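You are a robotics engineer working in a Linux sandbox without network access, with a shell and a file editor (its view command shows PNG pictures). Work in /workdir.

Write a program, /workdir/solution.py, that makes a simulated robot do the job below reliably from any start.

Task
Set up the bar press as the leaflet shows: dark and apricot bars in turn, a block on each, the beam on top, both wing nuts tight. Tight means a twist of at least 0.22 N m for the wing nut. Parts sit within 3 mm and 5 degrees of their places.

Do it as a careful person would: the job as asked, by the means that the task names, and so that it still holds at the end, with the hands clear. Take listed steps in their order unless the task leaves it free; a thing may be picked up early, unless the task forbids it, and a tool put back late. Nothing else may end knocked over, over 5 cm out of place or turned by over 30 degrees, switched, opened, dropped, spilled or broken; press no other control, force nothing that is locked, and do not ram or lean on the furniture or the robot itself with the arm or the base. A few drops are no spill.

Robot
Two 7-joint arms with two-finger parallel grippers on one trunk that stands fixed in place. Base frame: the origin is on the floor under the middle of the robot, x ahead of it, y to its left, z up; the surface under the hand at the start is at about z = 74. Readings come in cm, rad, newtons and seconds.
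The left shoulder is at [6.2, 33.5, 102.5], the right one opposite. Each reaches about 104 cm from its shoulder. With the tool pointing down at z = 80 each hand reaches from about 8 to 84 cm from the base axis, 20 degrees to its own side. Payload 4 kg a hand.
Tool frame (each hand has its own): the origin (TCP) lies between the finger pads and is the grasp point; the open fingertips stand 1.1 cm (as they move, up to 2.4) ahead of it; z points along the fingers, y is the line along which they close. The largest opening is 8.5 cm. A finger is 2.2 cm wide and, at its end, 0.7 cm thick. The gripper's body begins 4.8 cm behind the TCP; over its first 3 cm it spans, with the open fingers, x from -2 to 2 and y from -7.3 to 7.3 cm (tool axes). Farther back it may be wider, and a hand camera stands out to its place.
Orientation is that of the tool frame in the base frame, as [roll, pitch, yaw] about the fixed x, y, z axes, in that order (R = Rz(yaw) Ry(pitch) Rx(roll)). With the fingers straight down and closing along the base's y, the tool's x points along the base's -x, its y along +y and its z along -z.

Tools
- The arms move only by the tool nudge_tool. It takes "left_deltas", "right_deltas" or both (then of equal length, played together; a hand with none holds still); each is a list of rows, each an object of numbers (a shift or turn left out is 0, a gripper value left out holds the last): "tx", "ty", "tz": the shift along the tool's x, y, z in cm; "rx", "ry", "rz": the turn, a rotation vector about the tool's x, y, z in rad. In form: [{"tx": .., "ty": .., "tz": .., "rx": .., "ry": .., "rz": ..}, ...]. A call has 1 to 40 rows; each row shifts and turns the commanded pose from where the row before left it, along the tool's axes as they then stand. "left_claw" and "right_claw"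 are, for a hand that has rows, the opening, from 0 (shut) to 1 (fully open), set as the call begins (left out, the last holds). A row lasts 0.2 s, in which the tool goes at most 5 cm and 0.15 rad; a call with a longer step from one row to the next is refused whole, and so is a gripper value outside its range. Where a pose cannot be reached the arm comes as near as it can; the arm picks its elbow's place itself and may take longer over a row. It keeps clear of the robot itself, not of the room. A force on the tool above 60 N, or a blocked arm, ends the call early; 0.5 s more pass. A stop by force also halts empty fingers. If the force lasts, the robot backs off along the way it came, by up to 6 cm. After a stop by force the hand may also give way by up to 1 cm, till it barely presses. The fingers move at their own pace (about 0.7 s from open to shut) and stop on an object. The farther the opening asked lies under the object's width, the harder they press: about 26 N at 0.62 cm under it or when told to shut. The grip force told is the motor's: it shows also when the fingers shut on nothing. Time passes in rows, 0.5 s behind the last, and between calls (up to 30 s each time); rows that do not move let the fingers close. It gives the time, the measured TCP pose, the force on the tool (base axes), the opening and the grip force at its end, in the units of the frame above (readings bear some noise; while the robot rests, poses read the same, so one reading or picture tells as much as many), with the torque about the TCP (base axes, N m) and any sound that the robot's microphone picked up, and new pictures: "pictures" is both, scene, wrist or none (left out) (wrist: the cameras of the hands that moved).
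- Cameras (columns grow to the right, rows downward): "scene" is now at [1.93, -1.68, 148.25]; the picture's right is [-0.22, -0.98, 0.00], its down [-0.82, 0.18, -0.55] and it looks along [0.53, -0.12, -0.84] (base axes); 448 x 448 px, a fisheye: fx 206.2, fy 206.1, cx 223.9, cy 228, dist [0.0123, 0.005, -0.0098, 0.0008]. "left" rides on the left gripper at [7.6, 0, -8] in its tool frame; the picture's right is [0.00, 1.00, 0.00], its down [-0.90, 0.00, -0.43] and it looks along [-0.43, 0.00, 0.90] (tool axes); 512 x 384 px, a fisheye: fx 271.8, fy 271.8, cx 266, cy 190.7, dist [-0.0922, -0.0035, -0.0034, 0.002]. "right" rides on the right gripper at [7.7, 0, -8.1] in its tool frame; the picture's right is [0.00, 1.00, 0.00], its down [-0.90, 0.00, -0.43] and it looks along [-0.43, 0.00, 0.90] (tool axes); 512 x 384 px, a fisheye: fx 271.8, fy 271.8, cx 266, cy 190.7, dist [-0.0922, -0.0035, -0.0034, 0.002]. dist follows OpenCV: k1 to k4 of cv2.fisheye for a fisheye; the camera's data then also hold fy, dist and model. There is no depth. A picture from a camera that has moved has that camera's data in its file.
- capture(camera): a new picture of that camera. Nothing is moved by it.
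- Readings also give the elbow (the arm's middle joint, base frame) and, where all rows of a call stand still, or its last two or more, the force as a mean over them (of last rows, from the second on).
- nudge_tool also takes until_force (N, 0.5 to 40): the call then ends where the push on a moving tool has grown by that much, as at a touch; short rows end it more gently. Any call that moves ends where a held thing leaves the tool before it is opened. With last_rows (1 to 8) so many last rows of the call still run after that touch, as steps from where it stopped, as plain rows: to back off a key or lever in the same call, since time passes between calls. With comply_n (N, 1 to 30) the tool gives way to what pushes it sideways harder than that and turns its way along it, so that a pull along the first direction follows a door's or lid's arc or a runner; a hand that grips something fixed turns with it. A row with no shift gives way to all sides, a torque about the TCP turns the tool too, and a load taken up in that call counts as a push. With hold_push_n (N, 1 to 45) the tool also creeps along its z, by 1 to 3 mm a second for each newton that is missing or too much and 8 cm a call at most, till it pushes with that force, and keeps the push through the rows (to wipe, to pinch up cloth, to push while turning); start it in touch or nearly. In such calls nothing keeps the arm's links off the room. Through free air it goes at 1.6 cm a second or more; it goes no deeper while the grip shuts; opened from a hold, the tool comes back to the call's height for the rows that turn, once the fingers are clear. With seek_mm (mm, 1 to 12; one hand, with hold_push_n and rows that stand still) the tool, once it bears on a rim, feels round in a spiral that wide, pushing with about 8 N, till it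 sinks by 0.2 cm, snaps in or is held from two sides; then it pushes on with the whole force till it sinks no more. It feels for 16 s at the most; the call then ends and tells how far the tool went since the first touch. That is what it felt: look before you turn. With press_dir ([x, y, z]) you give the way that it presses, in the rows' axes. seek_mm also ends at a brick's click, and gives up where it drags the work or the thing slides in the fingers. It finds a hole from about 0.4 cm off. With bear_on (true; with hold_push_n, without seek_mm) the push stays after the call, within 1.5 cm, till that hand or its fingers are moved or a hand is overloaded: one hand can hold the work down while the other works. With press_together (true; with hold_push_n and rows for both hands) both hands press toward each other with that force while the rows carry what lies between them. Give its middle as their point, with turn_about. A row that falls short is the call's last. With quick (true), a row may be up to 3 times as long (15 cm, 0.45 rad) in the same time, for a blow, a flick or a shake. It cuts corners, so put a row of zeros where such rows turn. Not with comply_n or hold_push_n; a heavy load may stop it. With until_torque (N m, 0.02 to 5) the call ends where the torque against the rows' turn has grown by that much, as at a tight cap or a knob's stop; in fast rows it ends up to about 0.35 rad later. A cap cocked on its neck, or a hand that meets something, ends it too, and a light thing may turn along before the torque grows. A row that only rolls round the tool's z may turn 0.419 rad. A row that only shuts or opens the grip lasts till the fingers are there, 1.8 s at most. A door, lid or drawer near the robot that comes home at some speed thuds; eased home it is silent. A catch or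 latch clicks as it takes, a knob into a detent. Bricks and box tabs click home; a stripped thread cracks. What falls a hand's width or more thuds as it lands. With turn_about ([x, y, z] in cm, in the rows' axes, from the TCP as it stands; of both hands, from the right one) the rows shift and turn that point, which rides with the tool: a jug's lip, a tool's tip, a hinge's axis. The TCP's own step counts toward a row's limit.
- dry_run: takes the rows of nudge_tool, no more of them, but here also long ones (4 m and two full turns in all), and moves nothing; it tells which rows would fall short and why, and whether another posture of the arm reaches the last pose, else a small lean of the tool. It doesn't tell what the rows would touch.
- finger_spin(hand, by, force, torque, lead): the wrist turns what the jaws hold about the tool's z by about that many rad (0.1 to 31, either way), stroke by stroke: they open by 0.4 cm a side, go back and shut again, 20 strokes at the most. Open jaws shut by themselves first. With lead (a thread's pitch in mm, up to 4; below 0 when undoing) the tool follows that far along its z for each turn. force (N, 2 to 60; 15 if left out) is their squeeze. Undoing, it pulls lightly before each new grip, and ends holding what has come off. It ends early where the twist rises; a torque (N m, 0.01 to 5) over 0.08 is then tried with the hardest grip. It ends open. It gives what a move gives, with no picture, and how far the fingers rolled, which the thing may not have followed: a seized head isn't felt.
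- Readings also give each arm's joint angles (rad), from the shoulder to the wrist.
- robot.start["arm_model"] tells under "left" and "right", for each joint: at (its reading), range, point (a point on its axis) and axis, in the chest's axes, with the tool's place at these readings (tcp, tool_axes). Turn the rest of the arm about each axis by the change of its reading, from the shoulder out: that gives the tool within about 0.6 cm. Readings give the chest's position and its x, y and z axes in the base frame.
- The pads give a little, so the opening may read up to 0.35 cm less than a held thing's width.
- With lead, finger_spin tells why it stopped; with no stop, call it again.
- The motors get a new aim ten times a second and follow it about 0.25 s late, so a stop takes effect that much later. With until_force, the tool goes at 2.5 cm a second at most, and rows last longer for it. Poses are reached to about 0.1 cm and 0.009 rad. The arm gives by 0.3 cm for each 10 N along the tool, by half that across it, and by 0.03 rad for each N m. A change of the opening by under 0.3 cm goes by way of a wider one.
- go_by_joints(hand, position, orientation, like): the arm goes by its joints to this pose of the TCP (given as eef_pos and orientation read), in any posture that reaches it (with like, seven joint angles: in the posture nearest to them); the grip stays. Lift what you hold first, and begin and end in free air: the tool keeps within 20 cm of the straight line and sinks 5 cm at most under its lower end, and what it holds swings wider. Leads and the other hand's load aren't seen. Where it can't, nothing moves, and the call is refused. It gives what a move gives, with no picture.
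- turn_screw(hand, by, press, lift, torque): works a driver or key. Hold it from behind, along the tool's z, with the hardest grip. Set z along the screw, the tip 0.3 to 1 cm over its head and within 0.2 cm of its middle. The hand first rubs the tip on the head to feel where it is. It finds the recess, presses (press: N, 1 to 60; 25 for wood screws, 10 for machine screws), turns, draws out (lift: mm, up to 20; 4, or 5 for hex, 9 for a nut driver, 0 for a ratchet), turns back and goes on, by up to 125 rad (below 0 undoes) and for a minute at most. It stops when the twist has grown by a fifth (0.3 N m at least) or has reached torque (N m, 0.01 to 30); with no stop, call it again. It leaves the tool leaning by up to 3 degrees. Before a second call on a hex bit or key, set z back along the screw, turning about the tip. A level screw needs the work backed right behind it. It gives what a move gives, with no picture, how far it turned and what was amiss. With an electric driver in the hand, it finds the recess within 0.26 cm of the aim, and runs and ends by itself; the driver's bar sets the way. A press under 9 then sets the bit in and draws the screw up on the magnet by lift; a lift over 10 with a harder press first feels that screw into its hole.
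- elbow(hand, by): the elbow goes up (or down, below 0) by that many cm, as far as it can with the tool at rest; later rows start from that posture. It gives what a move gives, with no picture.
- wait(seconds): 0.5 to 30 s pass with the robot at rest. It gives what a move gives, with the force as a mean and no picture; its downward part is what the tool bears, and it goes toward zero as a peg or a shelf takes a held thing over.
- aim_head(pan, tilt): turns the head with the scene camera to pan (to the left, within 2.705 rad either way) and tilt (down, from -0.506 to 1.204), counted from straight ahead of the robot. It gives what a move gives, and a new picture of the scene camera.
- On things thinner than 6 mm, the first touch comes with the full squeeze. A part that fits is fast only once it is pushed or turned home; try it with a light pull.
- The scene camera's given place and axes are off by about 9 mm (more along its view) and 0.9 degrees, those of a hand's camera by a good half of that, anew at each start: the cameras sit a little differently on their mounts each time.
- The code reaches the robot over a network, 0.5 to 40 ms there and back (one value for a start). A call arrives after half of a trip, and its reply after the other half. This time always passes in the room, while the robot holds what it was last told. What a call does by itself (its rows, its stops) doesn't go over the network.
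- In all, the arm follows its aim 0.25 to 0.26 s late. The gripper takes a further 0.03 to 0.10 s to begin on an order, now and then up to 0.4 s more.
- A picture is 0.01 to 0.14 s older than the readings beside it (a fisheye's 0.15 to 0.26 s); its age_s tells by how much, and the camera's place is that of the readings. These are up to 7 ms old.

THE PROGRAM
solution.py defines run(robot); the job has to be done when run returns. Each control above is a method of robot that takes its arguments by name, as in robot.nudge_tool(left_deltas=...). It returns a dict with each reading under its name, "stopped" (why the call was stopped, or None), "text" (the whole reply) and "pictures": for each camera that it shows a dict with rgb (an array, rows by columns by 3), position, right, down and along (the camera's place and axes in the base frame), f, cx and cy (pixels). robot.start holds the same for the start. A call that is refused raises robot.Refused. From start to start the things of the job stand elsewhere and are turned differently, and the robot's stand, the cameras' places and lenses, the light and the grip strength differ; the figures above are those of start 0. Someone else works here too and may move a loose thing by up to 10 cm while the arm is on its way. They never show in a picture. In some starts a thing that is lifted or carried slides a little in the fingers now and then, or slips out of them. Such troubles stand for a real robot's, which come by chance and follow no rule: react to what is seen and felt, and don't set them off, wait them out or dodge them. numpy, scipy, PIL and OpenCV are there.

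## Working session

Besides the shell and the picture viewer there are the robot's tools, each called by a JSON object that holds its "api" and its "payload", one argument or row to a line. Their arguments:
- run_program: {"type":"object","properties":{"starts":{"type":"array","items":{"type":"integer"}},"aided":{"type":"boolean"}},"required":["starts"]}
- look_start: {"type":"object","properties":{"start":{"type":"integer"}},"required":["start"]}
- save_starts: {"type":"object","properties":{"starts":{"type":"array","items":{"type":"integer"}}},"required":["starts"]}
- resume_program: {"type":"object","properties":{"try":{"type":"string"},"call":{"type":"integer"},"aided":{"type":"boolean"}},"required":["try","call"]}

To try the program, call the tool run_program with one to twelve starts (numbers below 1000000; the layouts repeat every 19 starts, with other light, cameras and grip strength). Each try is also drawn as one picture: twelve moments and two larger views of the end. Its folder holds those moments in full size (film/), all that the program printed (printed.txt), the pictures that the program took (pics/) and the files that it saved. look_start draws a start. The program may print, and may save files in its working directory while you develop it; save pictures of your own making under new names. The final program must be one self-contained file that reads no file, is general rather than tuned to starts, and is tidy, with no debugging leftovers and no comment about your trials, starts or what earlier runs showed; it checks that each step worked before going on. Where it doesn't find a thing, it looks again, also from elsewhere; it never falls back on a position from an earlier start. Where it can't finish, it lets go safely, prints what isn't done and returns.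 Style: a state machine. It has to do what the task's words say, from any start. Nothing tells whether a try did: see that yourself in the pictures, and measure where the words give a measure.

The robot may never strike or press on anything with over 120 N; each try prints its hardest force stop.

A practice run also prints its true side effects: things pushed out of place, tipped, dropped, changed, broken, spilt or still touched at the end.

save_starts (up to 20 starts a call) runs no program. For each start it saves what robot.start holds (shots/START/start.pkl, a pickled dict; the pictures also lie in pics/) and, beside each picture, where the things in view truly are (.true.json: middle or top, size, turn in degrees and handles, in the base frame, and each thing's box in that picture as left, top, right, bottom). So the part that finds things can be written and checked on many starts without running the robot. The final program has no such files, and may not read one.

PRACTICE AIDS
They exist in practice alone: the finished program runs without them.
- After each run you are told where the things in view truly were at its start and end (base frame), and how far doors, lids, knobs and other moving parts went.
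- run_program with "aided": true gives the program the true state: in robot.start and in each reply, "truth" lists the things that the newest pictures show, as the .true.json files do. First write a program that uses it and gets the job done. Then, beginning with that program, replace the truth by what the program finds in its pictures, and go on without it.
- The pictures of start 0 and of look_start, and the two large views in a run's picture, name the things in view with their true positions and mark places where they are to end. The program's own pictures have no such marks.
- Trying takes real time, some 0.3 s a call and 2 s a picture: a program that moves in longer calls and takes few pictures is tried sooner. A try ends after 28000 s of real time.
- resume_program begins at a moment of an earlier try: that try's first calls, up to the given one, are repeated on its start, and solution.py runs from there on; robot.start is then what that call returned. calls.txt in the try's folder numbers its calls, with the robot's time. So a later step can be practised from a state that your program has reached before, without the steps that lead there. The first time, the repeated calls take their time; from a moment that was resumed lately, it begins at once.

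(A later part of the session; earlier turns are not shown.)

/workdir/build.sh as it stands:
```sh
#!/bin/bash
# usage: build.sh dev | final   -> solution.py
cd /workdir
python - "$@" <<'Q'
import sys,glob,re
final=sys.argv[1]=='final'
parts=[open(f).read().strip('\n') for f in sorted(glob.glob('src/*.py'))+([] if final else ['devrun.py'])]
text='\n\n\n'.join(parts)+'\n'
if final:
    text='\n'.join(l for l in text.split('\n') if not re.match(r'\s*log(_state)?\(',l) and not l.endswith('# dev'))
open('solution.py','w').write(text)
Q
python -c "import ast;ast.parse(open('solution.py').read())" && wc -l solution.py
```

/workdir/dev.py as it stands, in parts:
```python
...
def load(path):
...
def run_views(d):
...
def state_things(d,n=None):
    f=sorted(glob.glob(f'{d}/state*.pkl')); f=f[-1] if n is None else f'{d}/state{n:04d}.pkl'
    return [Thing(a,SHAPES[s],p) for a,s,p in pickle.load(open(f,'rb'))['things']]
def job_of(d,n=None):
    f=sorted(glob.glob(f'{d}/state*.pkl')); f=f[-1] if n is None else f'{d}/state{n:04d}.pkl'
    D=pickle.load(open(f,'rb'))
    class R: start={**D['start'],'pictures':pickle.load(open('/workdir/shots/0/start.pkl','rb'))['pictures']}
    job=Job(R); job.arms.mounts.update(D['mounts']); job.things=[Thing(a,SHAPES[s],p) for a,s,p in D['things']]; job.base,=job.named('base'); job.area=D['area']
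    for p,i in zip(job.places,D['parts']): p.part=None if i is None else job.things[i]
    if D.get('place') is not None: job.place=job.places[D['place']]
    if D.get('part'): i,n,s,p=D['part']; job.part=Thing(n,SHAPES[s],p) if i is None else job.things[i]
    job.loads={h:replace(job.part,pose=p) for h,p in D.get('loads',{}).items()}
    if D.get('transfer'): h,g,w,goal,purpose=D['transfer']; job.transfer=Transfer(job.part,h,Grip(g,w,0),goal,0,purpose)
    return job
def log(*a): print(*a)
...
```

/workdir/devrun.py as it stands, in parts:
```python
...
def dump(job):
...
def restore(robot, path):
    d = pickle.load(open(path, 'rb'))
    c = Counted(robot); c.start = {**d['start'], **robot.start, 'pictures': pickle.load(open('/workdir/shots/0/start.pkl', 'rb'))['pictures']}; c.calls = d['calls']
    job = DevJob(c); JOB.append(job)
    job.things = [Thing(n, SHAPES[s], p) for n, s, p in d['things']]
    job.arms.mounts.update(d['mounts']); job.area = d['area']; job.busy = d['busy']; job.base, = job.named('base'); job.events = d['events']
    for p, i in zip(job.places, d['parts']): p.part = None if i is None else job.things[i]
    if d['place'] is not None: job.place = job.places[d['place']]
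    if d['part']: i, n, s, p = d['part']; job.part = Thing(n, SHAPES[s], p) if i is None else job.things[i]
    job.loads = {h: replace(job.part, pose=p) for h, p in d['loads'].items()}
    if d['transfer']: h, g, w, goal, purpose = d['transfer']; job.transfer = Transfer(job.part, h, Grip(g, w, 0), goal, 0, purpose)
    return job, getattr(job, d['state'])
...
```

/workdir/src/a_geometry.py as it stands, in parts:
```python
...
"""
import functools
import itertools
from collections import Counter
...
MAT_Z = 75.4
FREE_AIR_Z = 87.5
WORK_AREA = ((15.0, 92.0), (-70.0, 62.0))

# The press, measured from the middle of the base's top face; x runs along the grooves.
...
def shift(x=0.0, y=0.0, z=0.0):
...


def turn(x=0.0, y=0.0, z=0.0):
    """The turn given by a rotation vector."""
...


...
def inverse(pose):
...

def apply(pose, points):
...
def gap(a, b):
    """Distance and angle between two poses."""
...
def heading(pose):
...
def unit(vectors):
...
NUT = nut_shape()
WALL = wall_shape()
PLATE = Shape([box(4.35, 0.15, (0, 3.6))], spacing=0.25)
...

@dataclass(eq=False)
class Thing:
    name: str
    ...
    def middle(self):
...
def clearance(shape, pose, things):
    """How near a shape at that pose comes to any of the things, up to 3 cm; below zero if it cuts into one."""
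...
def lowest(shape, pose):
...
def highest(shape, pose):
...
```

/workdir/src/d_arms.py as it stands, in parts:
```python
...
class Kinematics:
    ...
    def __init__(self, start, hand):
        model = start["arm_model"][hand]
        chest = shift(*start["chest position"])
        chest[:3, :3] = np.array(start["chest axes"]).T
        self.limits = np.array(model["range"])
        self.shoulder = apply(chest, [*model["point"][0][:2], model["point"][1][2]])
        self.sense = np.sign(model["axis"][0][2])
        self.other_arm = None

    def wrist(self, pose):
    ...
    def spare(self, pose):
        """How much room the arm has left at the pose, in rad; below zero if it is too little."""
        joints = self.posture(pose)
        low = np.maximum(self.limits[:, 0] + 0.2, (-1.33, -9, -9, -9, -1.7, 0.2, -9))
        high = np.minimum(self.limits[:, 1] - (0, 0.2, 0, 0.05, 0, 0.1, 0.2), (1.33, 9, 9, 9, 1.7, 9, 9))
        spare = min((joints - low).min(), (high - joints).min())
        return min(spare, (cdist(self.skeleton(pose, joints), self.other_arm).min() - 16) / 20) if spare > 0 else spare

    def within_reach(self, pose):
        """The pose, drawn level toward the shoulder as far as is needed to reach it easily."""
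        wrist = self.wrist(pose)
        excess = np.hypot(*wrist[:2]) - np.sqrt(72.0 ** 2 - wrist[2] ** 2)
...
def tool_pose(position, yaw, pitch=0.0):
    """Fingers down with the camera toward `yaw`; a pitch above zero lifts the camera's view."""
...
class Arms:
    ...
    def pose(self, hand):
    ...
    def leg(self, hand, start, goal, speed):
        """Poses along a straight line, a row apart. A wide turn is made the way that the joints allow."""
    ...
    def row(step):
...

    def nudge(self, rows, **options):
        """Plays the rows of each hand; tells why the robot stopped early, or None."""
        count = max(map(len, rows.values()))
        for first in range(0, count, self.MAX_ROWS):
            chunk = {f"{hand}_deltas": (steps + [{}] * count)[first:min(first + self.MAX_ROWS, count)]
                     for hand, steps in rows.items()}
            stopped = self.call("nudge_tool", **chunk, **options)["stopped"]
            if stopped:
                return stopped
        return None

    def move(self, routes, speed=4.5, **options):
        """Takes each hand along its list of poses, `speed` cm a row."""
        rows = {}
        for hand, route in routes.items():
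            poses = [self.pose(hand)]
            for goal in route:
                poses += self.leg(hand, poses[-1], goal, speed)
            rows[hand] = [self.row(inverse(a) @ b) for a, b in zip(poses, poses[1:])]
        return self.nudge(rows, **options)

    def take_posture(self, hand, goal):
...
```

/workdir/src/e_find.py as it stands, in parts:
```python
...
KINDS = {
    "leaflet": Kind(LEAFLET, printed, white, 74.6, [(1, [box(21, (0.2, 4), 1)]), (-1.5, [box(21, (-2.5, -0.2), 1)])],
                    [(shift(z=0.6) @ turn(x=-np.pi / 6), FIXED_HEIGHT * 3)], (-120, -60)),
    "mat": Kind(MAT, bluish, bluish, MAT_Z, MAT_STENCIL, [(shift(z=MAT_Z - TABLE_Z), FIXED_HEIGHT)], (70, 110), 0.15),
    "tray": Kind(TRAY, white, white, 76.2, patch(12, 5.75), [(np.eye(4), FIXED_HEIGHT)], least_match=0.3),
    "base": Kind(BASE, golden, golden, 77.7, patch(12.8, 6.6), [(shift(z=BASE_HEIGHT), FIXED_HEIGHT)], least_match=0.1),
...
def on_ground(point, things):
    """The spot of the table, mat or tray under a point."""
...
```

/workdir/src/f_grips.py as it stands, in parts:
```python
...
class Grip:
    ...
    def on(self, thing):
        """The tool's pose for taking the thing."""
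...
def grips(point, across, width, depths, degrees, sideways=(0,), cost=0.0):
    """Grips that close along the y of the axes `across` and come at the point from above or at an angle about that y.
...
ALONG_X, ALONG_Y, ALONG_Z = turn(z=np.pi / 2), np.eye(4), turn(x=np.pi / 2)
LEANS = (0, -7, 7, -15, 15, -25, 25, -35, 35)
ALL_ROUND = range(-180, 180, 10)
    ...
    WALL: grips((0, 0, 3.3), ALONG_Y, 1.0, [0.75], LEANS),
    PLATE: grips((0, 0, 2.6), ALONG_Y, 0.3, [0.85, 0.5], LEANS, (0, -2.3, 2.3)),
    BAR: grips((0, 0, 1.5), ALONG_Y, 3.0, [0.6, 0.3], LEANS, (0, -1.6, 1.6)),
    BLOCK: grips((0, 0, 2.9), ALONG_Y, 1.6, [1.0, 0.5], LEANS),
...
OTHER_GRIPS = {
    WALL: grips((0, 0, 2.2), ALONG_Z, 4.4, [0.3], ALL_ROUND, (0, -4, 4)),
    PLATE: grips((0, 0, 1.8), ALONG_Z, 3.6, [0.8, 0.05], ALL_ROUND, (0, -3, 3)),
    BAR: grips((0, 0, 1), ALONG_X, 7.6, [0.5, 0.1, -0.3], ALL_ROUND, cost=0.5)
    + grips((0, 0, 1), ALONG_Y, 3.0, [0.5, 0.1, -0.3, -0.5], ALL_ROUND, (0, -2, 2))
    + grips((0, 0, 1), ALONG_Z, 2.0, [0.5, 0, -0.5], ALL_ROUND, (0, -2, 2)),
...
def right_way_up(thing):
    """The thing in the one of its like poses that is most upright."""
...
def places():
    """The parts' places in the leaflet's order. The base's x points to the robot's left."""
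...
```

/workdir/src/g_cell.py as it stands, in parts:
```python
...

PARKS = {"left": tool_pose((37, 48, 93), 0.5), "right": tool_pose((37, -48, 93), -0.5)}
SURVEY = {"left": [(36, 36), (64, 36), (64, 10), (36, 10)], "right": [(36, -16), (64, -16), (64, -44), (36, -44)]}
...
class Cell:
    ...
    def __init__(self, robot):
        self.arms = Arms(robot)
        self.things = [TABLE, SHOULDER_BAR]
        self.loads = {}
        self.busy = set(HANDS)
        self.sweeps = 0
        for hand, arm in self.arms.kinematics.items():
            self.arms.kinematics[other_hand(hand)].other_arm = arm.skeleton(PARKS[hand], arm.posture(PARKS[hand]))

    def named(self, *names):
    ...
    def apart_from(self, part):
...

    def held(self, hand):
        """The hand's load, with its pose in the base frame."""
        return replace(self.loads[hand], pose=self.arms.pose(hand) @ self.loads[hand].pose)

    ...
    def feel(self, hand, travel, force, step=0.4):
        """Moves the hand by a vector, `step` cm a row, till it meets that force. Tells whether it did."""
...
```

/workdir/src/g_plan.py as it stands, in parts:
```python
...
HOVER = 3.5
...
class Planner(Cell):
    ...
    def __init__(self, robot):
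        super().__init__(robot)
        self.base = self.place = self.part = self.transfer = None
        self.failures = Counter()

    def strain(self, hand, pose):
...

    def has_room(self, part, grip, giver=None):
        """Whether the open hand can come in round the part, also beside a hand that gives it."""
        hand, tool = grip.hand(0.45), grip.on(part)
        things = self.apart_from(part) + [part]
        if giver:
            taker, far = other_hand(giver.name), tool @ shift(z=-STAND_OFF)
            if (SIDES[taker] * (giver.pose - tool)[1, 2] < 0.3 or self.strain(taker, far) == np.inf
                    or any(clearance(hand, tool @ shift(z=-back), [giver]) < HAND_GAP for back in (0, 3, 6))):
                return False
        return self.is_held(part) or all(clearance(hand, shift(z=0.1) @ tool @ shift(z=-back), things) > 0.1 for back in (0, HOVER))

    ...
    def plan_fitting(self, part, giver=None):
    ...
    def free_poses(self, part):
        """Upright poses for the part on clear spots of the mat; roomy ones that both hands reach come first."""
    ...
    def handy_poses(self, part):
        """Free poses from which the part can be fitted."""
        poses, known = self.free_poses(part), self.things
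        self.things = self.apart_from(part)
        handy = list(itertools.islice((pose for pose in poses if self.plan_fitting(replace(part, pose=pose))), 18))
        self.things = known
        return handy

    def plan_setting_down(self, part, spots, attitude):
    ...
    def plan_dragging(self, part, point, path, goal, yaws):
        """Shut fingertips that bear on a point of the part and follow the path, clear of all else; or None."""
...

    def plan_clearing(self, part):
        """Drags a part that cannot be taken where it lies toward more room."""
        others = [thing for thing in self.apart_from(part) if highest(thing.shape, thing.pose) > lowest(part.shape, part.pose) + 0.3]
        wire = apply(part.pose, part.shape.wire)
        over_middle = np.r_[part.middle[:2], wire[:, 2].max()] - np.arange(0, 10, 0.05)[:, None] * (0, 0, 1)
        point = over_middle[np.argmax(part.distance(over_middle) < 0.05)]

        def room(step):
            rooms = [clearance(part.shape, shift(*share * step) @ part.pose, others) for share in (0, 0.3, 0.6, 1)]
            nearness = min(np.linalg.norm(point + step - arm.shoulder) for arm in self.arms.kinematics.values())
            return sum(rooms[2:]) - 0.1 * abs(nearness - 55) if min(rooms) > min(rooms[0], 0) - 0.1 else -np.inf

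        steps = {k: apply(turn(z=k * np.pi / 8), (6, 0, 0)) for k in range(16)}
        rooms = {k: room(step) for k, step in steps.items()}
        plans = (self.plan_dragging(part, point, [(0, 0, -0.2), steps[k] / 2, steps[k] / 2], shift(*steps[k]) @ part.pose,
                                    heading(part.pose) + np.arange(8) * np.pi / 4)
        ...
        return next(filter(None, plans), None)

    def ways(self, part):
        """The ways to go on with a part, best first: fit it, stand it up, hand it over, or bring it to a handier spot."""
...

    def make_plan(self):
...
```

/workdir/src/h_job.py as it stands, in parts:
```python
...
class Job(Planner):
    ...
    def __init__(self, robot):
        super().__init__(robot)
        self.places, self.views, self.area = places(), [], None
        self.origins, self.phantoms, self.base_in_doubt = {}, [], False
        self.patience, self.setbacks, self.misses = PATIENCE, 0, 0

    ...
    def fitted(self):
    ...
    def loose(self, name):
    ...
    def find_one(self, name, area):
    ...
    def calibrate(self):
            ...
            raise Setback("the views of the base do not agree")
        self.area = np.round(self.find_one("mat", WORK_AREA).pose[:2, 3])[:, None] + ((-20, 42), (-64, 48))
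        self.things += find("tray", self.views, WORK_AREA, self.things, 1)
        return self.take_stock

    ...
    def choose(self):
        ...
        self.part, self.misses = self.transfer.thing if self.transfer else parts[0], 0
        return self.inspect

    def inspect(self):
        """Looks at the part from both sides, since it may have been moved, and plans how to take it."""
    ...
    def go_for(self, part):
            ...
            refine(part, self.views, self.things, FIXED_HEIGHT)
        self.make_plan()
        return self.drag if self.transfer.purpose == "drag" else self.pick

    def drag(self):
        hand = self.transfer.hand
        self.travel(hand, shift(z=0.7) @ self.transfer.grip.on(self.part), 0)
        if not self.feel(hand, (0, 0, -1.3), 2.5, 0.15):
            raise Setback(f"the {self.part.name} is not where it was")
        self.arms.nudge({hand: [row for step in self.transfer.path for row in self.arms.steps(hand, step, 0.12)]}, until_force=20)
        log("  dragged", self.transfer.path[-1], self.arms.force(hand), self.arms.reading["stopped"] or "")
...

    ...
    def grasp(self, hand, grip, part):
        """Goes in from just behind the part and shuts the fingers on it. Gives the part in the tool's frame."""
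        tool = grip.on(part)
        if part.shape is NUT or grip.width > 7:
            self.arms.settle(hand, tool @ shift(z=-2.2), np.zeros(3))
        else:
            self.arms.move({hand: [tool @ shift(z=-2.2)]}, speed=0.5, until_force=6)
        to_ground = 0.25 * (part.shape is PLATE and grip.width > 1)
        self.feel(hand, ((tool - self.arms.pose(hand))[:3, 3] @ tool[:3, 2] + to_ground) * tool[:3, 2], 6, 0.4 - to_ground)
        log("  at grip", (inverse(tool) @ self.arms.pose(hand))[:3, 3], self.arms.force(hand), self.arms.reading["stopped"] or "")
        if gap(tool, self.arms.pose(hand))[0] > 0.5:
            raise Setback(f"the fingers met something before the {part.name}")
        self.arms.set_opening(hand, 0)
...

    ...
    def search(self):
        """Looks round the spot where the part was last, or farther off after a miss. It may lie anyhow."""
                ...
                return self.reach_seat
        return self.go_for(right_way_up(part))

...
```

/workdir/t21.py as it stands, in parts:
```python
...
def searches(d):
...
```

```bash
cd /workdir; python - <<'E'
import re
def sub(f,a,b,n=1):
    s=open(f).read(); assert s.count(a)>=1,(f,a); assert n!=1 or s.count(a)==1,(f,a,s.count(a)); open(f,'w').write(s.replace(a,b))
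# A: the room's wall
sub('src/d_arms.py','''        self.other_arm = None
''','''        self.other_arm, self.leftmost = None, np.inf
''')
sub('src/d_arms.py','''        spare = min((joints - low).min(), (high - joints).min())
        return min(spare, (cdist(self.skeleton(pose, joints), self.other_arm).min() - 16) / 20) if spare > 0 else spare
''','''        spare = min((joints - low).min(), (high - joints).min())
        if spare <= 0:
            return spare
        skeleton = self.skeleton(pose, joints)
        return min(spare, (cdist(skeleton, self.other_arm).min() - 16) / 20, (self.leftmost - skeleton[:, 1].max()) / 20)
''')
sub('src/d_arms.py','''        """Takes each hand along its list of poses, `speed` cm a row."""
        rows = {}
        for hand, route in routes.items():
            poses = [self.pose(hand)]
            for goal in route:
                poses += self.leg(hand, poses[-1], goal, speed)
            rows[hand] = [self.row(inverse(a) @ b) for a, b in zip(poses, poses[1:])]
        return self.nudge(rows, **options)
''','''        """Takes each hand along its list of poses, `speed` cm a row. A blocked arm goes back a little."""
        trails = {hand: [self.pose(hand)] for hand in routes}
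        for hand, trail in trails.items():
            for goal in routes[hand]:
                trail += self.leg(hand, trail[-1], goal, speed)
        stopped = self.nudge({hand: self.rows(trail) for hand, trail in trails.items()}, **options)
        for hand, trail in trails.items() if "blocked" in (stopped or "") else ():
            here = self.pose(hand)
            reached = np.argmin([np.dot(gap(here, pose), (1, 30)) for pose in trail])
            self.nudge({hand: self.rows([here] + self.leg(hand, here, trail[max(0, reached - 4)], 2))})
        return stopped
''')
sub('src/d_arms.py','''    def nudge(self, rows, **options):
''','''    def rows(self, poses):
        return [self.row(inverse(a) @ b) for a, b in zip(poses, poses[1:])]

    def nudge(self, rows, **options):
''')
sub('src/g_cell.py','tool_pose((37, 48, 93), 0.5)','tool_pose((37, 44, 93), 0.25)')
sub('src/a_geometry.py','''FREE_AIR_Z = 87.5
''','''FREE_AIR_Z = 87.5
ROOM_LEFT_OF_MAT = 55.0
''')
sub('src/h_job.py','''        self.area = np.round(self.find_one("mat", WORK_AREA).pose[:2, 3])[:, None] + ((-20, 42), (-64, 48))
''','''        mat = self.find_one("mat", WORK_AREA)
        self.area = np.round(mat.middle[:2])[:, None] + ((-20, 42), (-64, 48))
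        self.arms.kinematics["left"].leftmost = mat.middle[1] + ROOM_LEFT_OF_MAT
''')
# dev restore
sub('devrun.py',"job.events = d['events']\n","job.events = d['events']\n    job.arms.kinematics['left'].leftmost = job.named('mat')[0].middle[1] + ROOM_LEFT_OF_MAT\n")
sub('dev.py',"job.area=D['area']\n","job.area=D['area']; job.arms.kinematics['left'].leftmost=job.named('mat')[0].middle[1]+ROOM_LEFT_OF_MAT\n")
sub('devrun.py','< 1500','< 2600')
# E: plate grips
sub('src/f_grips.py','''    PLATE: grips((0, 0, 2.6), ALONG_Y, 0.3, [0.85, 0.5], LEANS, (0, -2.3, 2.3)),
''','''    PLATE: grips((0, 0, 2.6), ALONG_Y, 0.3, [0.85, 0.5, -0.25], LEANS, (0, -2.3, 2.3)),
''')
sub('src/f_grips.py','''    PLATE: grips((0, 0, 1.8), ALONG_Z, 3.6, [0.8, 0.05], ALL_ROUND, (0, -3, 3)),
''','''    PLATE: grips((0, 0, 1.8), ALONG_Z, 3.6, [0.8, 0.05], ALL_ROUND, (0, -3, 3))
    + grips((0, 0, 1.8), ALONG_Y, 0.3, [0], ALL_ROUND[::2], (-3.4, 3.4)),
''')
sub('src/f_grips.py','''    WALL: grips((0, 0, 2.2), ALONG_Z, 4.4, [0.3], ALL_ROUND, (0, -4, 4)),
''','''    WALL: grips((0, 0, 2.2), ALONG_Z, 4.4, [0.3, 0.1], ALL_ROUND, (0, -4, 4)),
''')
E
cat t6.py
```

```text
exec(open('/workdir/dev.py').read())
import sys
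def log(*a): pass
def job_for(s):
    class R: start=pickle.load(open(f'shots/{s}/start.pkl','rb'))
    job=Job(R); job.things=things_of(s); job.base,=job.named('base'); return job
deg=lambda c:round(np.degrees(np.arccos(np.clip(c,-1,1))))
if __name__=='__main__':
  for s in map(int,sys.argv[1:]):
    job=job_for(s); out=[]; t0=time.time()
    for place in job.places:
        job.place=place; parts=job.loose(place.name)
        plans=[p for p in map(job.plan_fitting,parts) if p]
        if plans:
            p=min(plans,key=lambda p:p.cost); part=p.thing
            if p.cost>0.8: out.append(f'{place.name[0]}:{p.hand[0]}{p.cost:.1f}')
        elif parts:
            job.part=part=parts[0]; t1=time.time(); p=next(filter(None,job.ways(part)),None)
            out.append(f'[{place.name} {part.middle[:2].round()} {deg(part.pose[2,2])} {time.time()-t1:.0f}s -> '+(f'{p.purpose} {p.hand} w{p.grip.width} {p.goal[:2,3].round()} tilt{deg(abs(p.goal[2,2]))} leans {deg(-(part.pose@p.grip.pose)[2,2])},{deg(-(p.goal@p.grip.pose)[2,2])} c{p.cost:.1f}]' if p else 'NONE]'))
        else: out.append('missing'); part=Thing(place.name,KINDS[place.name].shape,np.eye(4)); job.things.append(part)
        part.pose=job.base.pose@place.seat; place.part=part
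    print(s,round(time.time()-t0),' '.join(out),flush=True)
```

```bash
cd /workdir; cat runs/03[45]_start*/log.txt | grep -o "stopped in row.*" | sed 's/row [0-9]*/row N/; s/[0-9.]* N/X N/' | cut -c1-150 | sort | uniq -c; python - <<'E'
def sub(f,a,b,n=1):
    s=open(f).read(); assert s.count(a)>=1,(f,a); assert n!=1 or s.count(a)==1,(f,a,s.count(a)); open(f,'w').write(s.replace(a,b))
sub('src/a_geometry.py','import functools\n','import contextlib\nimport functools\n')
sub('src/f_grips.py','''@dataclass(eq=False)
class Place:''','''def levelled(thing):
    """The thing laid exactly level on one of its faces, if it is all but so."""
    up = max(thing.pose[:3, :3].T, key=lambda axis: abs(axis[2]))
    pose = shift(*thing.middle) @ turn(*np.cross(up * np.sign(up[2]), (0, 0, 1))) @ shift(*-thing.middle) @ thing.pose
    return replace(thing, pose=pose) if np.abs(apply(pose - thing.pose, thing.shape.corners)).max() < 0.15 else thing


@dataclass(eq=False)
class Place:''')
sub('src/g_cell.py','''        self.loads = {}
''','''        self.area, self.loads = None, {}
''')
sub('src/g_cell.py','''    def held(self, hand):''','''    @contextlib.contextmanager
    def leaving_out(self, part):
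        known, self.things = self.things, self.apart_from(part)
        try:
            yield
        finally:
            self.things = known

    def held(self, hand):''')
sub('src/g_plan.py','''        self.failures = Counter()
''','''        self.failures, self.drags = Counter(), []
''')
sub('src/g_plan.py','''        poses, known = self.free_poses(part), self.things
        self.things = self.apart_from(part)
        handy = list(itertools.islice((pose for pose in poses if self.plan_fitting(replace(part, pose=pose))), 18))
        self.things = known
        return handy
''','''        with self.leaving_out(part):
            return list(itertools.islice((pose for pose in self.free_poses(part) if self.plan_fitting(replace(part, pose=pose))), 18))
''')
s=open('src/g_plan.py').read()
a=s.index('    def plan_clearing'); b=s.index('    def ways')
s=s[:a]+'''    def clearing_steps(self, part):
        """The level steps by which the part can slide, each with how awkward it would be to take from there."""
        others = [thing for thing in self.things if highest(thing.shape, thing.pose) > lowest(part.shape, part.pose) + 0.3]
        least_room = min(clearance(part.shape, part.pose, others), 0) - 0.1
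        for way in (apply(turn(z=k * np.pi / 8), (1, 0, 0)) for k in range(16)):
            in_vain = sum(max(way @ earlier, 0) ** 2 for start, earlier in self.drags if np.linalg.norm(start - part.middle) < 1.5)
            for distance in np.arange(0.5, 21.1, 0.5):
                moved = replace(part, pose=shift(*distance * way) @ part.pose)
                room = clearance(part.shape, moved.pose, others)
                if room < least_room:
                    break
                if distance in (1.5, 3, 6, 9, 12, 16, 21):
                    holds = (cost for _, grip, cost in self.holds(moved, False)[:40] if self.has_room(moved, grip))
                    outside = np.abs(moved.middle[:2] - moved.middle[:2].clip(*(self.area + (6, -6)).T)).sum()
                    step_down = on_ground(part.middle, self.things)[2] - on_ground(moved.middle, self.things)[2]
                    yield next(holds, 6) - 0.5 * room + 0.1 * abs(distance - 3) + 4 * in_vain + outside + step_down, distance * way

    def plan_clearing(self, part):
        """Drags a part that cannot be taken where it lies to a better spot, by a way that was not tried from there."""
        over_middle = np.r_[part.middle[:2], highest(part.shape, part.pose)] - np.arange(0, 10, 0.05)[:, None] * (0, 0, 1)
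        point = over_middle[np.argmax(part.distance(over_middle) < 0.05)]
        with self.leaving_out(part):
            steps = [step for _, step in sorted(self.clearing_steps(part), key=lambda option: option[0])]
        plans = (self.plan_dragging(part, point, [(0, 0, -0.2)] + [step / 8] * 8, shift(*step) @ part.pose,
                                    heading(part.pose) + np.arange(8) * np.pi / 4) for step in steps)
        return next(filter(None, plans), None)

'''+s[b:]
open('src/g_plan.py','w').write(s)
sub('src/h_job.py','''        self.places, self.views, self.area = places(), [], None
''','''        self.places, self.views, self.put_off = places(), [], []
''')
sub('src/h_job.py','''        return self.inspect

''','''        return self.search if self.part in self.put_off else self.inspect

''')
sub('src/h_job.py','''        self.make_plan()
        return self.drag if self.transfer.purpose == "drag" else self.pick

    def drag(self):
        hand = self.transfer.hand
''','''        if self.can_wait(part):
            log("  put off")
            self.put_off.append(part)
            self.part = None
            return self.choose
        self.make_plan()
        return self.drag if self.transfer.purpose == "drag" else self.pick

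    def can_wait(self, part):
        """An awkward part that lies clear of the press waits for the others of its kind, which makes room for it."""
        return (clearance(part.shape, part.pose, [self.base, *self.fitted()]) > 0.5
                and not self.plan_fitting(part) and any(map(self.plan_fitting, self.loose(part.name))))

    def drag(self):
        hand = self.transfer.hand
        self.drags.append((self.part.middle, unit((self.transfer.goal - self.part.pose)[:3, 3])))
''')
sub('src/h_job.py','''self.arms.steps(hand, step, 0.12)]}''','''self.arms.steps(hand, step, pace)]}''')
sub('src/h_job.py','''        self.arms.nudge({hand: [row for step''','''        pace = 0.12 if self.part.shape is NUT else 0.4
        self.arms.nudge({hand: [row for step''')
sub('src/h_job.py','''        return self.go_for(right_way_up(part))''','''        return self.go_for(right_way_up(levelled(part)))''')
sub('src/h_job.py','''        to_ground = 0.25 * (part.shape is PLATE and grip.width > 1)
        self.feel(hand, ((tool - self.arms.pose(hand))[:3, 3] @ tool[:3, 2] + to_ground) * tool[:3, 2], 6, 0.4 - to_ground)
''','''        further, force, pace = (0.6, 3, 0.12) if part.shape is PLATE and grip.width > 1 else (0, 6, 0.4)
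        self.feel(hand, ((tool - self.arms.pose(hand))[:3, 3] @ tool[:3, 2] + further) * tool[:3, 2], force, pace)
''')
sub('src/h_job.py','''        if gap(tool, self.arms.pose(hand))[0] > 0.5:
''','''        if (inverse(tool) @ self.arms.pose(hand))[2, 3] < -0.45:
''')
sub('src/h_job.py','''        """Goes in from just behind the part and shuts the fingers on it. Gives the part in the tool's frame."""
''','''        """Goes in from just behind the part and shuts the fingers on it. Gives the part in the tool's frame.

        For a plate that is pinched by its edges, the fingertips go on till they touch what it lies on.
        """
''')
E
cat > t24.py <<'E'
exec(open('dev.py').read())
import sys
for a in sys.argv[1:]:
    d,n=a.split(':'); d='runs/'+d.replace('_','_start')
    fs=[int(f[-8:-4]) for f in sorted(glob.glob(d+'/state*.pkl'))]; n=min(k for k in fs if k>=int(n))
    job=job_of(d,n); p=job.part; job.things=job.apart_from(p); p=job.part=right_way_up(levelled(p)); job.things.append(p)
    t=time.time(); print(a,n,p.name,p.middle,'wait',job.can_wait(p))
    try: job.make_plan(); print('   ',job.transfer.path and (job.transfer.goal-p.pose)[:3,3], round(time.time()-t),'s')
    except Setback as e: print(e)
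E
ls runs/035_start41/state* | tr '\n' ' '; ls runs/035_start49/state*| tr '\n' ' '
```

```text
     21 stopped in rowX N (left hand): the arm was blocked (forearm on something outside); the commanded pose is now the measured one
     17 stopped in rowX N (left hand): the arm was blocked; the commanded pose is now the measured one
      2 stopped in rowX N (left hand): the held thing left the tool; the commanded pose is now the measured one
      1 stopped in rowX N (right hand): the held thing left the tool; the commanded pose is now the measured one
runs/035_start41/state0040.pkl runs/035_start41/state0059.pkl runs/035_start41/state0107.pkl runs/035_start41/state0144.pkl runs/035_start41/state0165.pkl runs/035_start41/state0189.pkl runs/035_start41/state0213.pkl runs/035_start41/state0239.pkl runs/035_start41/state0250.pkl runs/035_start41/state0260.pkl runs/035_start41/state0288.pkl runs/035_start41/state0311.pkl runs/035_start41/state0335.pkl runs/035_start41/state0360.pkl runs/035_start41/state0386.pkl runs/035_start41/state0412.pkl runs/035_start41/state0438.pkl runs/035_start41/state0465.pkl runs/035_start41/state0491.pkl runs/035_start41/state0518.pkl runs/035_start41/state0544.pkl runs/035_start49/state0040.pkl runs/035_start49/state0063.pkl runs/035_start49/state0105.pkl runs/035_start49/state0123.pkl runs/035_start49/state0153.pkl runs/035_start49/state0175.pkl runs/035_start49/state0202.pkl runs/035_start49/state0207.pkl runs/035_start49/state0224.pkl runs/035_start49/state0253.pkl runs/035_start49/state0264.pkl runs/035_start49/state0274.pkl runs/035_start49/state0302.pkl 
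```

```bash
cd /workdir; cat t21.py; grep -n "stopped" -r runs/034_start20/calls.txt | head -3; head -c 600 runs/034_start20/calls.txt
```

```text
exec(open('/workdir/dev.py').read())
import sys,re
def searches(d):
    L=open(d+'/log.txt').read().split('\n'); out=[]
    for i,l in enumerate(L):
        if l.endswith('> search'):
            a=int(re.search(r'#(\d+)',l)[1]); nxt=next((m for m in L[i+1:i+14] if 'locate' in m),None)
            if nxt: out.append((a,int(re.search(r'#(\d+)',nxt)[1]),nxt))
    return out
class Done(Exception): pass
if __name__=='__main__':
  names=sys.argv[1].split(',')
  for d in sys.argv[2:]:
    d='runs/'+d; V=run_views(d)
    for a,b,line in searches(d):
        if not any('locate '+n in line for n in names): continue
        job=job_of(d,a); views=[V[k] for k in V if a<k<=b]
        old=eval(line[line.index('[(',20):])[0]
        t=views[0].tool; cs=[apply(v.tool,(7.6-0.26*24,0,0.966*24-8)) for v in views]; centre=np.median(cs,0)
        job.look_round=lambda *a,**k:views; job.go_for=lambda p:None
        if job.part is None or np.linalg.norm((job.part.middle-centre)[:2])>6:
            job.things=job.apart_from(job.part); job.part=Thing('x',NUT,shift(*centre))
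        print(d[5:],a,'old',old,end=' '); t0=time.time()
        try: job.search()
        except Setback as e: print('   ',e)
1 0.8 s nudge_tool
2 1.5 s nudge_tool
3 8.9 s go_by_joints
4 18.5 s go_by_joints
5 19.5 s wait
6 19.5 s capture
7 19.5 s capture
8 22.1 s nudge_tool
9 23.1 s wait
10 23.1 s capture
11 23.1 s capture
12 25.7 s nudge_tool
13 26.7 s wait
14 26.7 s capture
15 26.7 s capture
16 29.2 s nudge_tool
17 30.2 s wait
18 30.2 s capture
19 30.3 s capture
20 38.7 s nudge_tool
21 43.6 s nudge_tool
22 44.6 s wait
23 44.6 s capture
24 48.6 s nudge_tool
25 49.6 s wait
26 49.6 s capture
27 53.5 s nudge_tool
28 54.5 s wait
29 54.5 s capture
30 57.9 s nudge_tool
31 62.1 s nudge_tool
32 63.1 s wait
33 63.1 s capture
```

```bash
cd /workdir; cat > t24.py <<'E'
# replay the search at given calls and plan on from there:  035_41:165
exec(open('/workdir/t21.py').read().split("if __name__")[0])
import os
for arg in sys.argv[1:]:
    d,n=arg.split(':'); d='runs/'+d.replace('_','_start'); V=run_views(d)
    a,b,line=next(s for s in searches(d) if s[0]>=int(n))
    job=job_of(d,a); views=[V[k] for k in V if a<k<=b]; job.look_round=lambda *a,**k:views
    cache=f'/tmp/loc_{d[5:]}_{a}.pkl'; real=globals().setdefault('locate0',locate)
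    def locate(name,*r):
        if not os.path.exists(cache): pickle.dump(real(name,*r).pose,open(cache,'wb'))
        return Thing(name,KINDS[name].shape,pickle.load(open(cache,'rb')))
    print('==',arg,a); t=time.time()
    try:
        s=job.search(); print('   ->',s.__name__, job.transfer and job.transfer.path and (job.transfer.goal-job.part.pose)[:3,3], round(time.time()-t),'s')
        if s.__name__=='choose': s=job.choose(); print('   ->',s.__name__,job.part.middle)
    except Setback as e: print(e)
E
(python t24.py 035_41:165 035_41:311 035_41:360 035_41:386 035_42:130 035_42:157 035_43:258 > /tmp/a.txt 2>&1 & python t24.py 035_38:165 035_38:191 035_44:160 035_49:175 035_49:207 035_46:240 > /tmp/b.txt 2>&1; wait); cat /tmp/a.txt /tmp/b.txt | cut -c1-220
```

```text
== 035_41:165 165
  locate plate 0 [(11, 1.8, 0.84, 3.18, 0.0, [51.7, 28.1, 76.3]), (0, 1.8, 0.84, 3.19, 0.0, [51.7, 28.1, 76.3]), (3, 1.8, 0.84, 3.19, 0.0, [51.7, 28.1, 76.3])]
  put off
   -> choose None 31 s
   -> inspect [46.21 28.56 77.6 ]
== 035_41:311 311
  locate plate 3 [(13, 1.56, 0.83, 2.44, 0.0, [49.3, 17.1, 79.6]), (9, 1.47, 0.71, 2.55, 0.0, [49.1, 17.5, 79.7]), (8, 1.47, 0.71, 2.54, 0.0, [49.1, 17.5, 79.7])]
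  plan fit left 0.3 4.031287893499075 at [49.31 17.08 79.61] tilt 4.686431904774448e-05 grip [-1.55  0.    4.82] [ 0.57 -0.   -0.82]
   -> pick None 36 s
== 035_41:360 360
  locate plate 1 [(10, 2.03, 0.96, 3.54, 0.0, [48.8, 21.1, 75.5]), (6, 2.02, 0.96, 3.54, 0.0, [48.8, 21.1, 75.5]), (8, 2.02, 0.96, 3.54, 0.0, [48.8, 21.1, 75.5])]
  plan drag right 0.0 0.3621297369316554 at [48.82 21.15 75.48] tilt 89.99998293650269 grip [-0.   -2.59  1.8 ] [ 0.  1. -0.]
   -> drag [-16.   0.   0.] 28 s
== 035_41:386 386
  locate plate 1 [(6, 2.1, 0.95, 3.83, 0.0, [43.1, 21.3, 75.5]), (10, 2.1, 0.95, 3.83, 0.0, [43.1, 21.3, 75.5]), (5, 2.1, 0.95, 3.83, 0.0, [43.1, 21.3, 75.5])]
  put off
   -> choose None 25 s
   -> inspect [42.82 28.56 77.6 ]
== 035_42:130 132
  locate plate 5 [(5, 1.28, 0.83, 1.5, 0.0, [51.7, 19.1, 78.5]), (11, 1.28, 0.83, 1.51, 0.0, [51.7, 19.1, 78.5]), (6, 1.28, 0.83, 1.51, 0.0, [51.7, 19.1, 78.5])]
  plan fit left 0.3 1.6531406212478292 at [51.7  19.13 78.54] tilt 1.0560596771592162e-05 grip [-0.    0.    5.31] [ 0.  0. -1.]
   -> pick None 30 s
== 035_42:157 157
  locate plate 0 [(3, 1.23, 0.62, 2.06, 0.0, [53.4, 19.5, 78.1]), (0, 1.23, 0.62, 2.03, 0.0, [53.4, 19.5, 78.1]), (4, 1.18, 0.69, 1.64, 0.0, [53.0, 19.5, 77.7])]
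  put off
   -> choose None 26 s
   -> inspect [47.81 18.49 77.6 ]
== 035_43:258 260
  locate plate 0 [(10, 1.93, 0.96, 3.24, 0.0, [35.9, 24.4, 77.2]), (9, 1.93, 0.96, 3.24, 0.0, [35.9, 24.4, 77.2]), (8, 1.93, 0.96, 3.24, 0.0, [35.9, 24.4, 77.2])]
  put off
   -> choose None 24 s
   -> inspect [34.1 24.1 77.6]
== 035_38:165 167
  locate wall 0 [(2, 1.9, 0.87, 3.45, 0.0, [76.3, 21.6, 74.5]), (5, 1.9, 0.87, 3.44, 0.0, [76.3, 21.6, 74.5]), (1, 1.9, 0.86, 3.45, 0.0, [76.3, 21.6, 74.5])]
  slots [-0.4, -4.9]
  plan drag left 0.0 0.3254770051307668 at [76.32 21.57 74.51] tilt 89.99999131178471 grip [-0.    2.94  2.2 ] [ 0. -1. -0.]
   -> drag [0. 3. 0.] 44 s
== 035_38:191 191
  locate wall 0 [(2, 2.06, 0.89, 3.92, 0.0, [76.1, 27.6, 74.6]), (0, 2.06, 0.89, 3.92, 0.0, [76.1, 27.6, 74.6]), (1, 2.06, 0.88, 3.91, 0.0, [76.1, 27.6, 74.6])]
  slots [-1.4, -4.2]
  plan drag left 0.0 0.2258224472303617 at [76.12 27.59 74.56] tilt 89.99978194676153 grip [0.   2.94 2.2 ] [-0. -1. -0.]
   -> drag [0.57 1.39 0.  ] 34 s
== 035_44:160 167
  locate plate 1 [(2, 2.2, 0.94, 4.2, 0.0, [37.4, 42.9, 75.6]), (8, 2.2, 0.94, 4.22, 0.0, [37.4, 42.9, 75.6]), (12, 2.2, 0.94, 4.21, 0.0, [37.4, 42.9, 75.6])]
  put off
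   -> choose None 15 s
   -> inspect [40.87 25.17 77.6 ]
== 035_49:175 175
  locate plate 3 [(4, 1.97, 0.91, 3.53, 0.0, [60.2, 17.1, 75.6]), (3, 1.97, 0.91, 3.53, 0.0, [60.2, 17.1, 75.6]), (7, 1.97, 0.91, 3.53, 0.0, [60.2, 17.1, 75.6])]
  plan set down left 3.6 1.8122935722729958 at [60.21 17.08 75.59] tilt 90.00008568836233 grip [0.   2.28 1.8 ] [ 0. -1.  0.]
   -> pick None 34 s
== 035_49:207 224
  locate plate 0 [(8, 2.19, 0.96, 4.12, 0.0, [43.8, 12.5, 75.6]), (3, 2.19, 0.96, 4.12, 0.0, [43.8, 12.5, 75.6]), (4, 2.19, 0.96, 4.12, 0.0, [43.8, 12.5, 75.6])]
  put off
   -> choose None 30 s
   -> inspect [52.92 24.   77.6 ]
== 035_46:240 246
  locate plate 0 [(5, 2.19, 0.96, 4.1, 0.0, [42.4, 34.2, 75.6]), (7, 2.19, 0.96, 4.09, 0.0, [42.4, 34.2, 75.6]), (10, 2.19, 0.96, 4.09, 0.0, [42.4, 34.2, 75.6])]
  put off
   -> choose None 23 s
   -> inspect [36.2  28.59 77.6 ]
```

```bash
cd /workdir; cat > t25.py <<'E'
exec(open('dev.py').read())
job=job_of('runs/035_start38',191); job.things=job.apart_from(job.part)
p=job.part=levelled(Thing('wall',WALL,pickle.load(open('/tmp/loc_035_start38_191.pkl','rb')))); job.things.append(p)
print(p.pose)
H=job.holds(p,False); print(len(H))
for h,g,c in H[:16]:
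    tool=g.on(p); print(h,round(c,2),g.width,g.pose[:3,3],tool[:3,2],round(job.arms.kinematics[h].spare(tool),2),[(t.name,round(clearance(g.hand(.45),shift(z=.1)@tool@shift(z=-b),[t]),2)) for t in job.things for b in (0,HOVER) if clearance(g.hand(.45),shift(z=.1)@tool@shift(z=-b),[t])<0.1])
print(job.named('leaflet')[0].pose)
E
python t25.py
```

```text
[[ 0.14 -0.    0.99 73.96]
 [ 0.99  0.   -0.14 27.89]
 [ 0.    1.    0.   74.56]
 [ 0.    0.    0.    1.  ]]
68
left 0.11 4.4 [0.   1.92 2.2 ] [ 0. -0. -1.] 0.34 [('leaflet', np.float64(0.03)), ('mat', np.float64(-0.37))]
left 0.11 4.4 [0.   1.92 2.2 ] [ 0. -0. -1.] 0.34 [('leaflet', np.float64(0.03)), ('mat', np.float64(-0.37))]
left 0.29 4.4 [-0.33  1.9   2.2 ] [ 0.02  0.17 -0.98] 0.36 [('leaflet', np.float64(-0.28)), ('mat', np.float64(-0.37))]
left 0.29 4.4 [-0.33  1.9   2.2 ] [ 0.02  0.17 -0.98] 0.36 [('leaflet', np.float64(-0.28)), ('mat', np.float64(-0.37))]
left 0.42 4.4 [0.   2.12 2.2 ] [ 0. -0. -1.] 0.34 [('leaflet', np.float64(0.07)), ('mat', np.float64(-0.37))]
left 0.42 4.4 [0.   2.12 2.2 ] [ 0. -0. -1.] 0.34 [('leaflet', np.float64(0.07)), ('mat', np.float64(-0.37))]
left 0.43 4.4 [0.33 1.9  2.2 ] [-0.02 -0.17 -0.98] 0.29 [('mat', np.float64(-0.37))]
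left 0.43 4.4 [0.33 1.9  2.2 ] [-0.02 -0.17 -0.98] 0.29 [('mat', np.float64(-0.37))]
left 0.59 4.4 [-0.37  2.09  2.2 ] [ 0.02  0.17 -0.98] 0.36 [('leaflet', np.float64(-0.17)), ('mat', np.float64(-0.38))]
left 0.59 4.4 [-0.37  2.09  2.2 ] [ 0.02  0.17 -0.98] 0.36 [('leaflet', np.float64(-0.17)), ('mat', np.float64(-0.38))]
left 0.61 4.4 [-0.66  1.81  2.2 ] [ 0.05  0.34 -0.94] 0.33 [('table', np.float64(0.0)), ('leaflet', np.float64(-0.39)), ('mat', np.float64(-0.39))]
left 0.61 4.4 [-0.66  1.81  2.2 ] [ 0.05  0.34 -0.94] 0.33 [('table', np.float64(0.0)), ('leaflet', np.float64(-0.39)), ('mat', np.float64(-0.39))]
left 0.73 4.4 [0.37 2.09 2.2 ] [-0.02 -0.17 -0.98] 0.29 [('mat', np.float64(-0.32))]
left 0.73 4.4 [0.37 2.09 2.2 ] [-0.02 -0.17 -0.98] 0.29 [('mat', np.float64(-0.32))]
left 0.91 4.4 [-0.73  2.    2.2 ] [ 0.05  0.34 -0.94] 0.33 [('leaflet', np.float64(-0.29)), ('mat', np.float64(-0.38))]
left 0.91 4.4 [-0.73  2.    2.2 ] [ 0.05  0.34 -0.94] 0.33 [('leaflet', np.float64(-0.29)), ('mat', np.float64(-0.38))]
[[ 0.04  0.87  0.5  79.85]
 [-1.    0.04  0.02  4.22]
 [ 0.   -0.5   0.87 74.6 ]
 [ 0.    0.    0.    1.  ]]
```

```bash
cd /workdir; python - <<'E'
def sub(f,a,b,n=1):
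    s=open(f).read(); assert s.count(a)>=1,(f,a); assert n!=1 or s.count(a)==1,(f,a,s.count(a)); open(f,'w').write(s.replace(a,b))
sub('src/g_plan.py','''    def has_room(self, part, grip, giver=None):''','''    def has_room(self, part, grip, giver=None, gap_each_side=0.45):''')
sub('src/g_plan.py','''        hand, tool = grip.hand(0.45), grip.on(part)
''','''        hand, tool = grip.hand(gap_each_side), grip.on(part)
''')
sub('src/g_plan.py','''if self.has_room(moved, grip))''','''if self.has_room(moved, grip, gap_each_side=1.1))''')
sub('t6.py',"job.base,=job.named('base'); return job","job.base,=job.named('base'); m=job.named('mat')[0].middle; job.area=np.round(m[:2])[:,None]+((-20,42),(-64,48)); job.arms.kinematics['left'].leftmost=m[1]+ROOM_LEFT_OF_MAT; return job")
E
(python t6.py 0 2 3 4 5 6 7 8 9 > /tmp/a.txt 2>&1; python t24.py 035_38:165 035_38:191 035_41:360 >> /tmp/a.txt 2>&1) & python t6.py 10 11 12 13 14 15 16 17 18 > /tmp/b.txt 2>&1; wait; cat /tmp/a.txt /tmp/b.txt | grep -v locate | cut -c1-420
```

```text
0 13 [block [ 56. -51.] 90 2s -> set down right w5.1 [ 41. -25.] tilt0 leans 50,40 c2.8]
2 9 p:l0.8 d:l1.2
3 14 p:l0.9 p:l1.0 [apricot bar [ 69. -28.] 90 5s -> set down left w7.6 [41. 42.] tilt0 leans 50,40 c5.2]
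4 21 [apricot bar [ 65. -48.] 0 11s -> set down right w7.6 [ 52. -13.] tilt0 leans 0,0 c0.5]
5 9 p:r1.0 p:r1.1
6 10 p:r0.9 p:r1.0
7 12 p:l0.9 d:r0.9 [nut [ 58. -32.] 0 3s -> set down right w0.36 [40. -9.] tilt0 leans 0,0 c0.4]
8 13 p:r1.1 p:r1.2 [apricot bar [ 53. -40.] 90 6s -> set down right w7.6 [28. -3.] tilt0 leans 60,30 c4.8] b:r2.6
9 13 [block [76. -8.] 112 5s -> hand over right w7.8 [42.  0.] tilt51 leans 8,69 c6.2]
== 035_38:165 167
  slots [-0.4, -4.9]
  plan drag left 0.0 0.3254770051307668 at [76.32 21.57 74.51] tilt 89.99999131178471 grip [-0.    2.94  2.2 ] [ 0. -1. -0.]
   -> drag [ 0. 16.  0.] 7 s
== 035_38:191 191
  slots [-1.4, -4.2]
  plan drag left 0.0 0.43034832020963576 at [76.12 27.59 74.56] tilt 89.99978194676153 grip [0.   2.94 2.2 ] [-0. -1. -0.]
   -> drag [1.39 0.57 0.  ] 6 s
== 035_41:360 360
  plan drag right 0.0 0.3621297369316554 at [48.82 21.15 75.48] tilt 89.99998293650269 grip [-0.   -2.59  1.8 ] [ 0.  1. -0.]
   -> drag [-16.   0.   0.] 12 s
10 26 p:r1.1 missing [dark bar [ 64. -16.] 90 5s -> set down left w7.6 [42. 42.] tilt0 leans 50,40 c4.8] [nut [ 38. -39.] 97 14s -> set down right w1.05 [29. -0.] tilt83 leans 7,7 c0.7]
11 9 d:l1.7 a:r1.1
12 22 p:r0.9 p:r1.0 [dark bar [ 50. -43.] 0 13s -> set down right w3.0 [45. -8.] tilt0 leans 0,0 c1.5] b:r0.9 [nut [ 58. -44.] 93 0s -> drag right w0.0 [ 58. -43.] tilt0 leans 0,93 c0.0]
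13 10 
14 26 [apricot bar [ 54. -53.] 0 14s -> set down right w7.6 [ 38. -18.] tilt0 leans 0,0 c0.7] [block [ 43. -57.] 112 2s -> set down right w5.1 [44. 26.] tilt17 leans 32,63 c3.9]
15 10 p:r0.8 p:r0.9 b:r0.9
16 8 p:l1.1 p:r1.1
17 8 p:r0.9 p:r1.0
18 9 
```

```bash
cd /workdir; cat > scen.json <<'E'
{"38":"0m 1l 2l 3 4 5 6","41":"0 1 2l 3m 4h 5 6","42":"0 1 2m 3l 4f 5 6","43":"0m 1a 2 3h 4 5 6l","44":"0f 1 2f 3m 4 5 6","46":"0 1m 2m 3m 4 5 6",
"52":"0 1 2 3 4m 5h 6m","53":"0l 1m 2 3 4 5a 6h","54":"0m 1 2h 3 4 5m 6l","55":"0 1 2m 3 4h 5h 6f","56":"0h 1l 2 3m 4 5 6m","57":"0 1f 2l 3l 4 5m 6"}
E
./build.sh dev
```

```text
2274 solution.py
```

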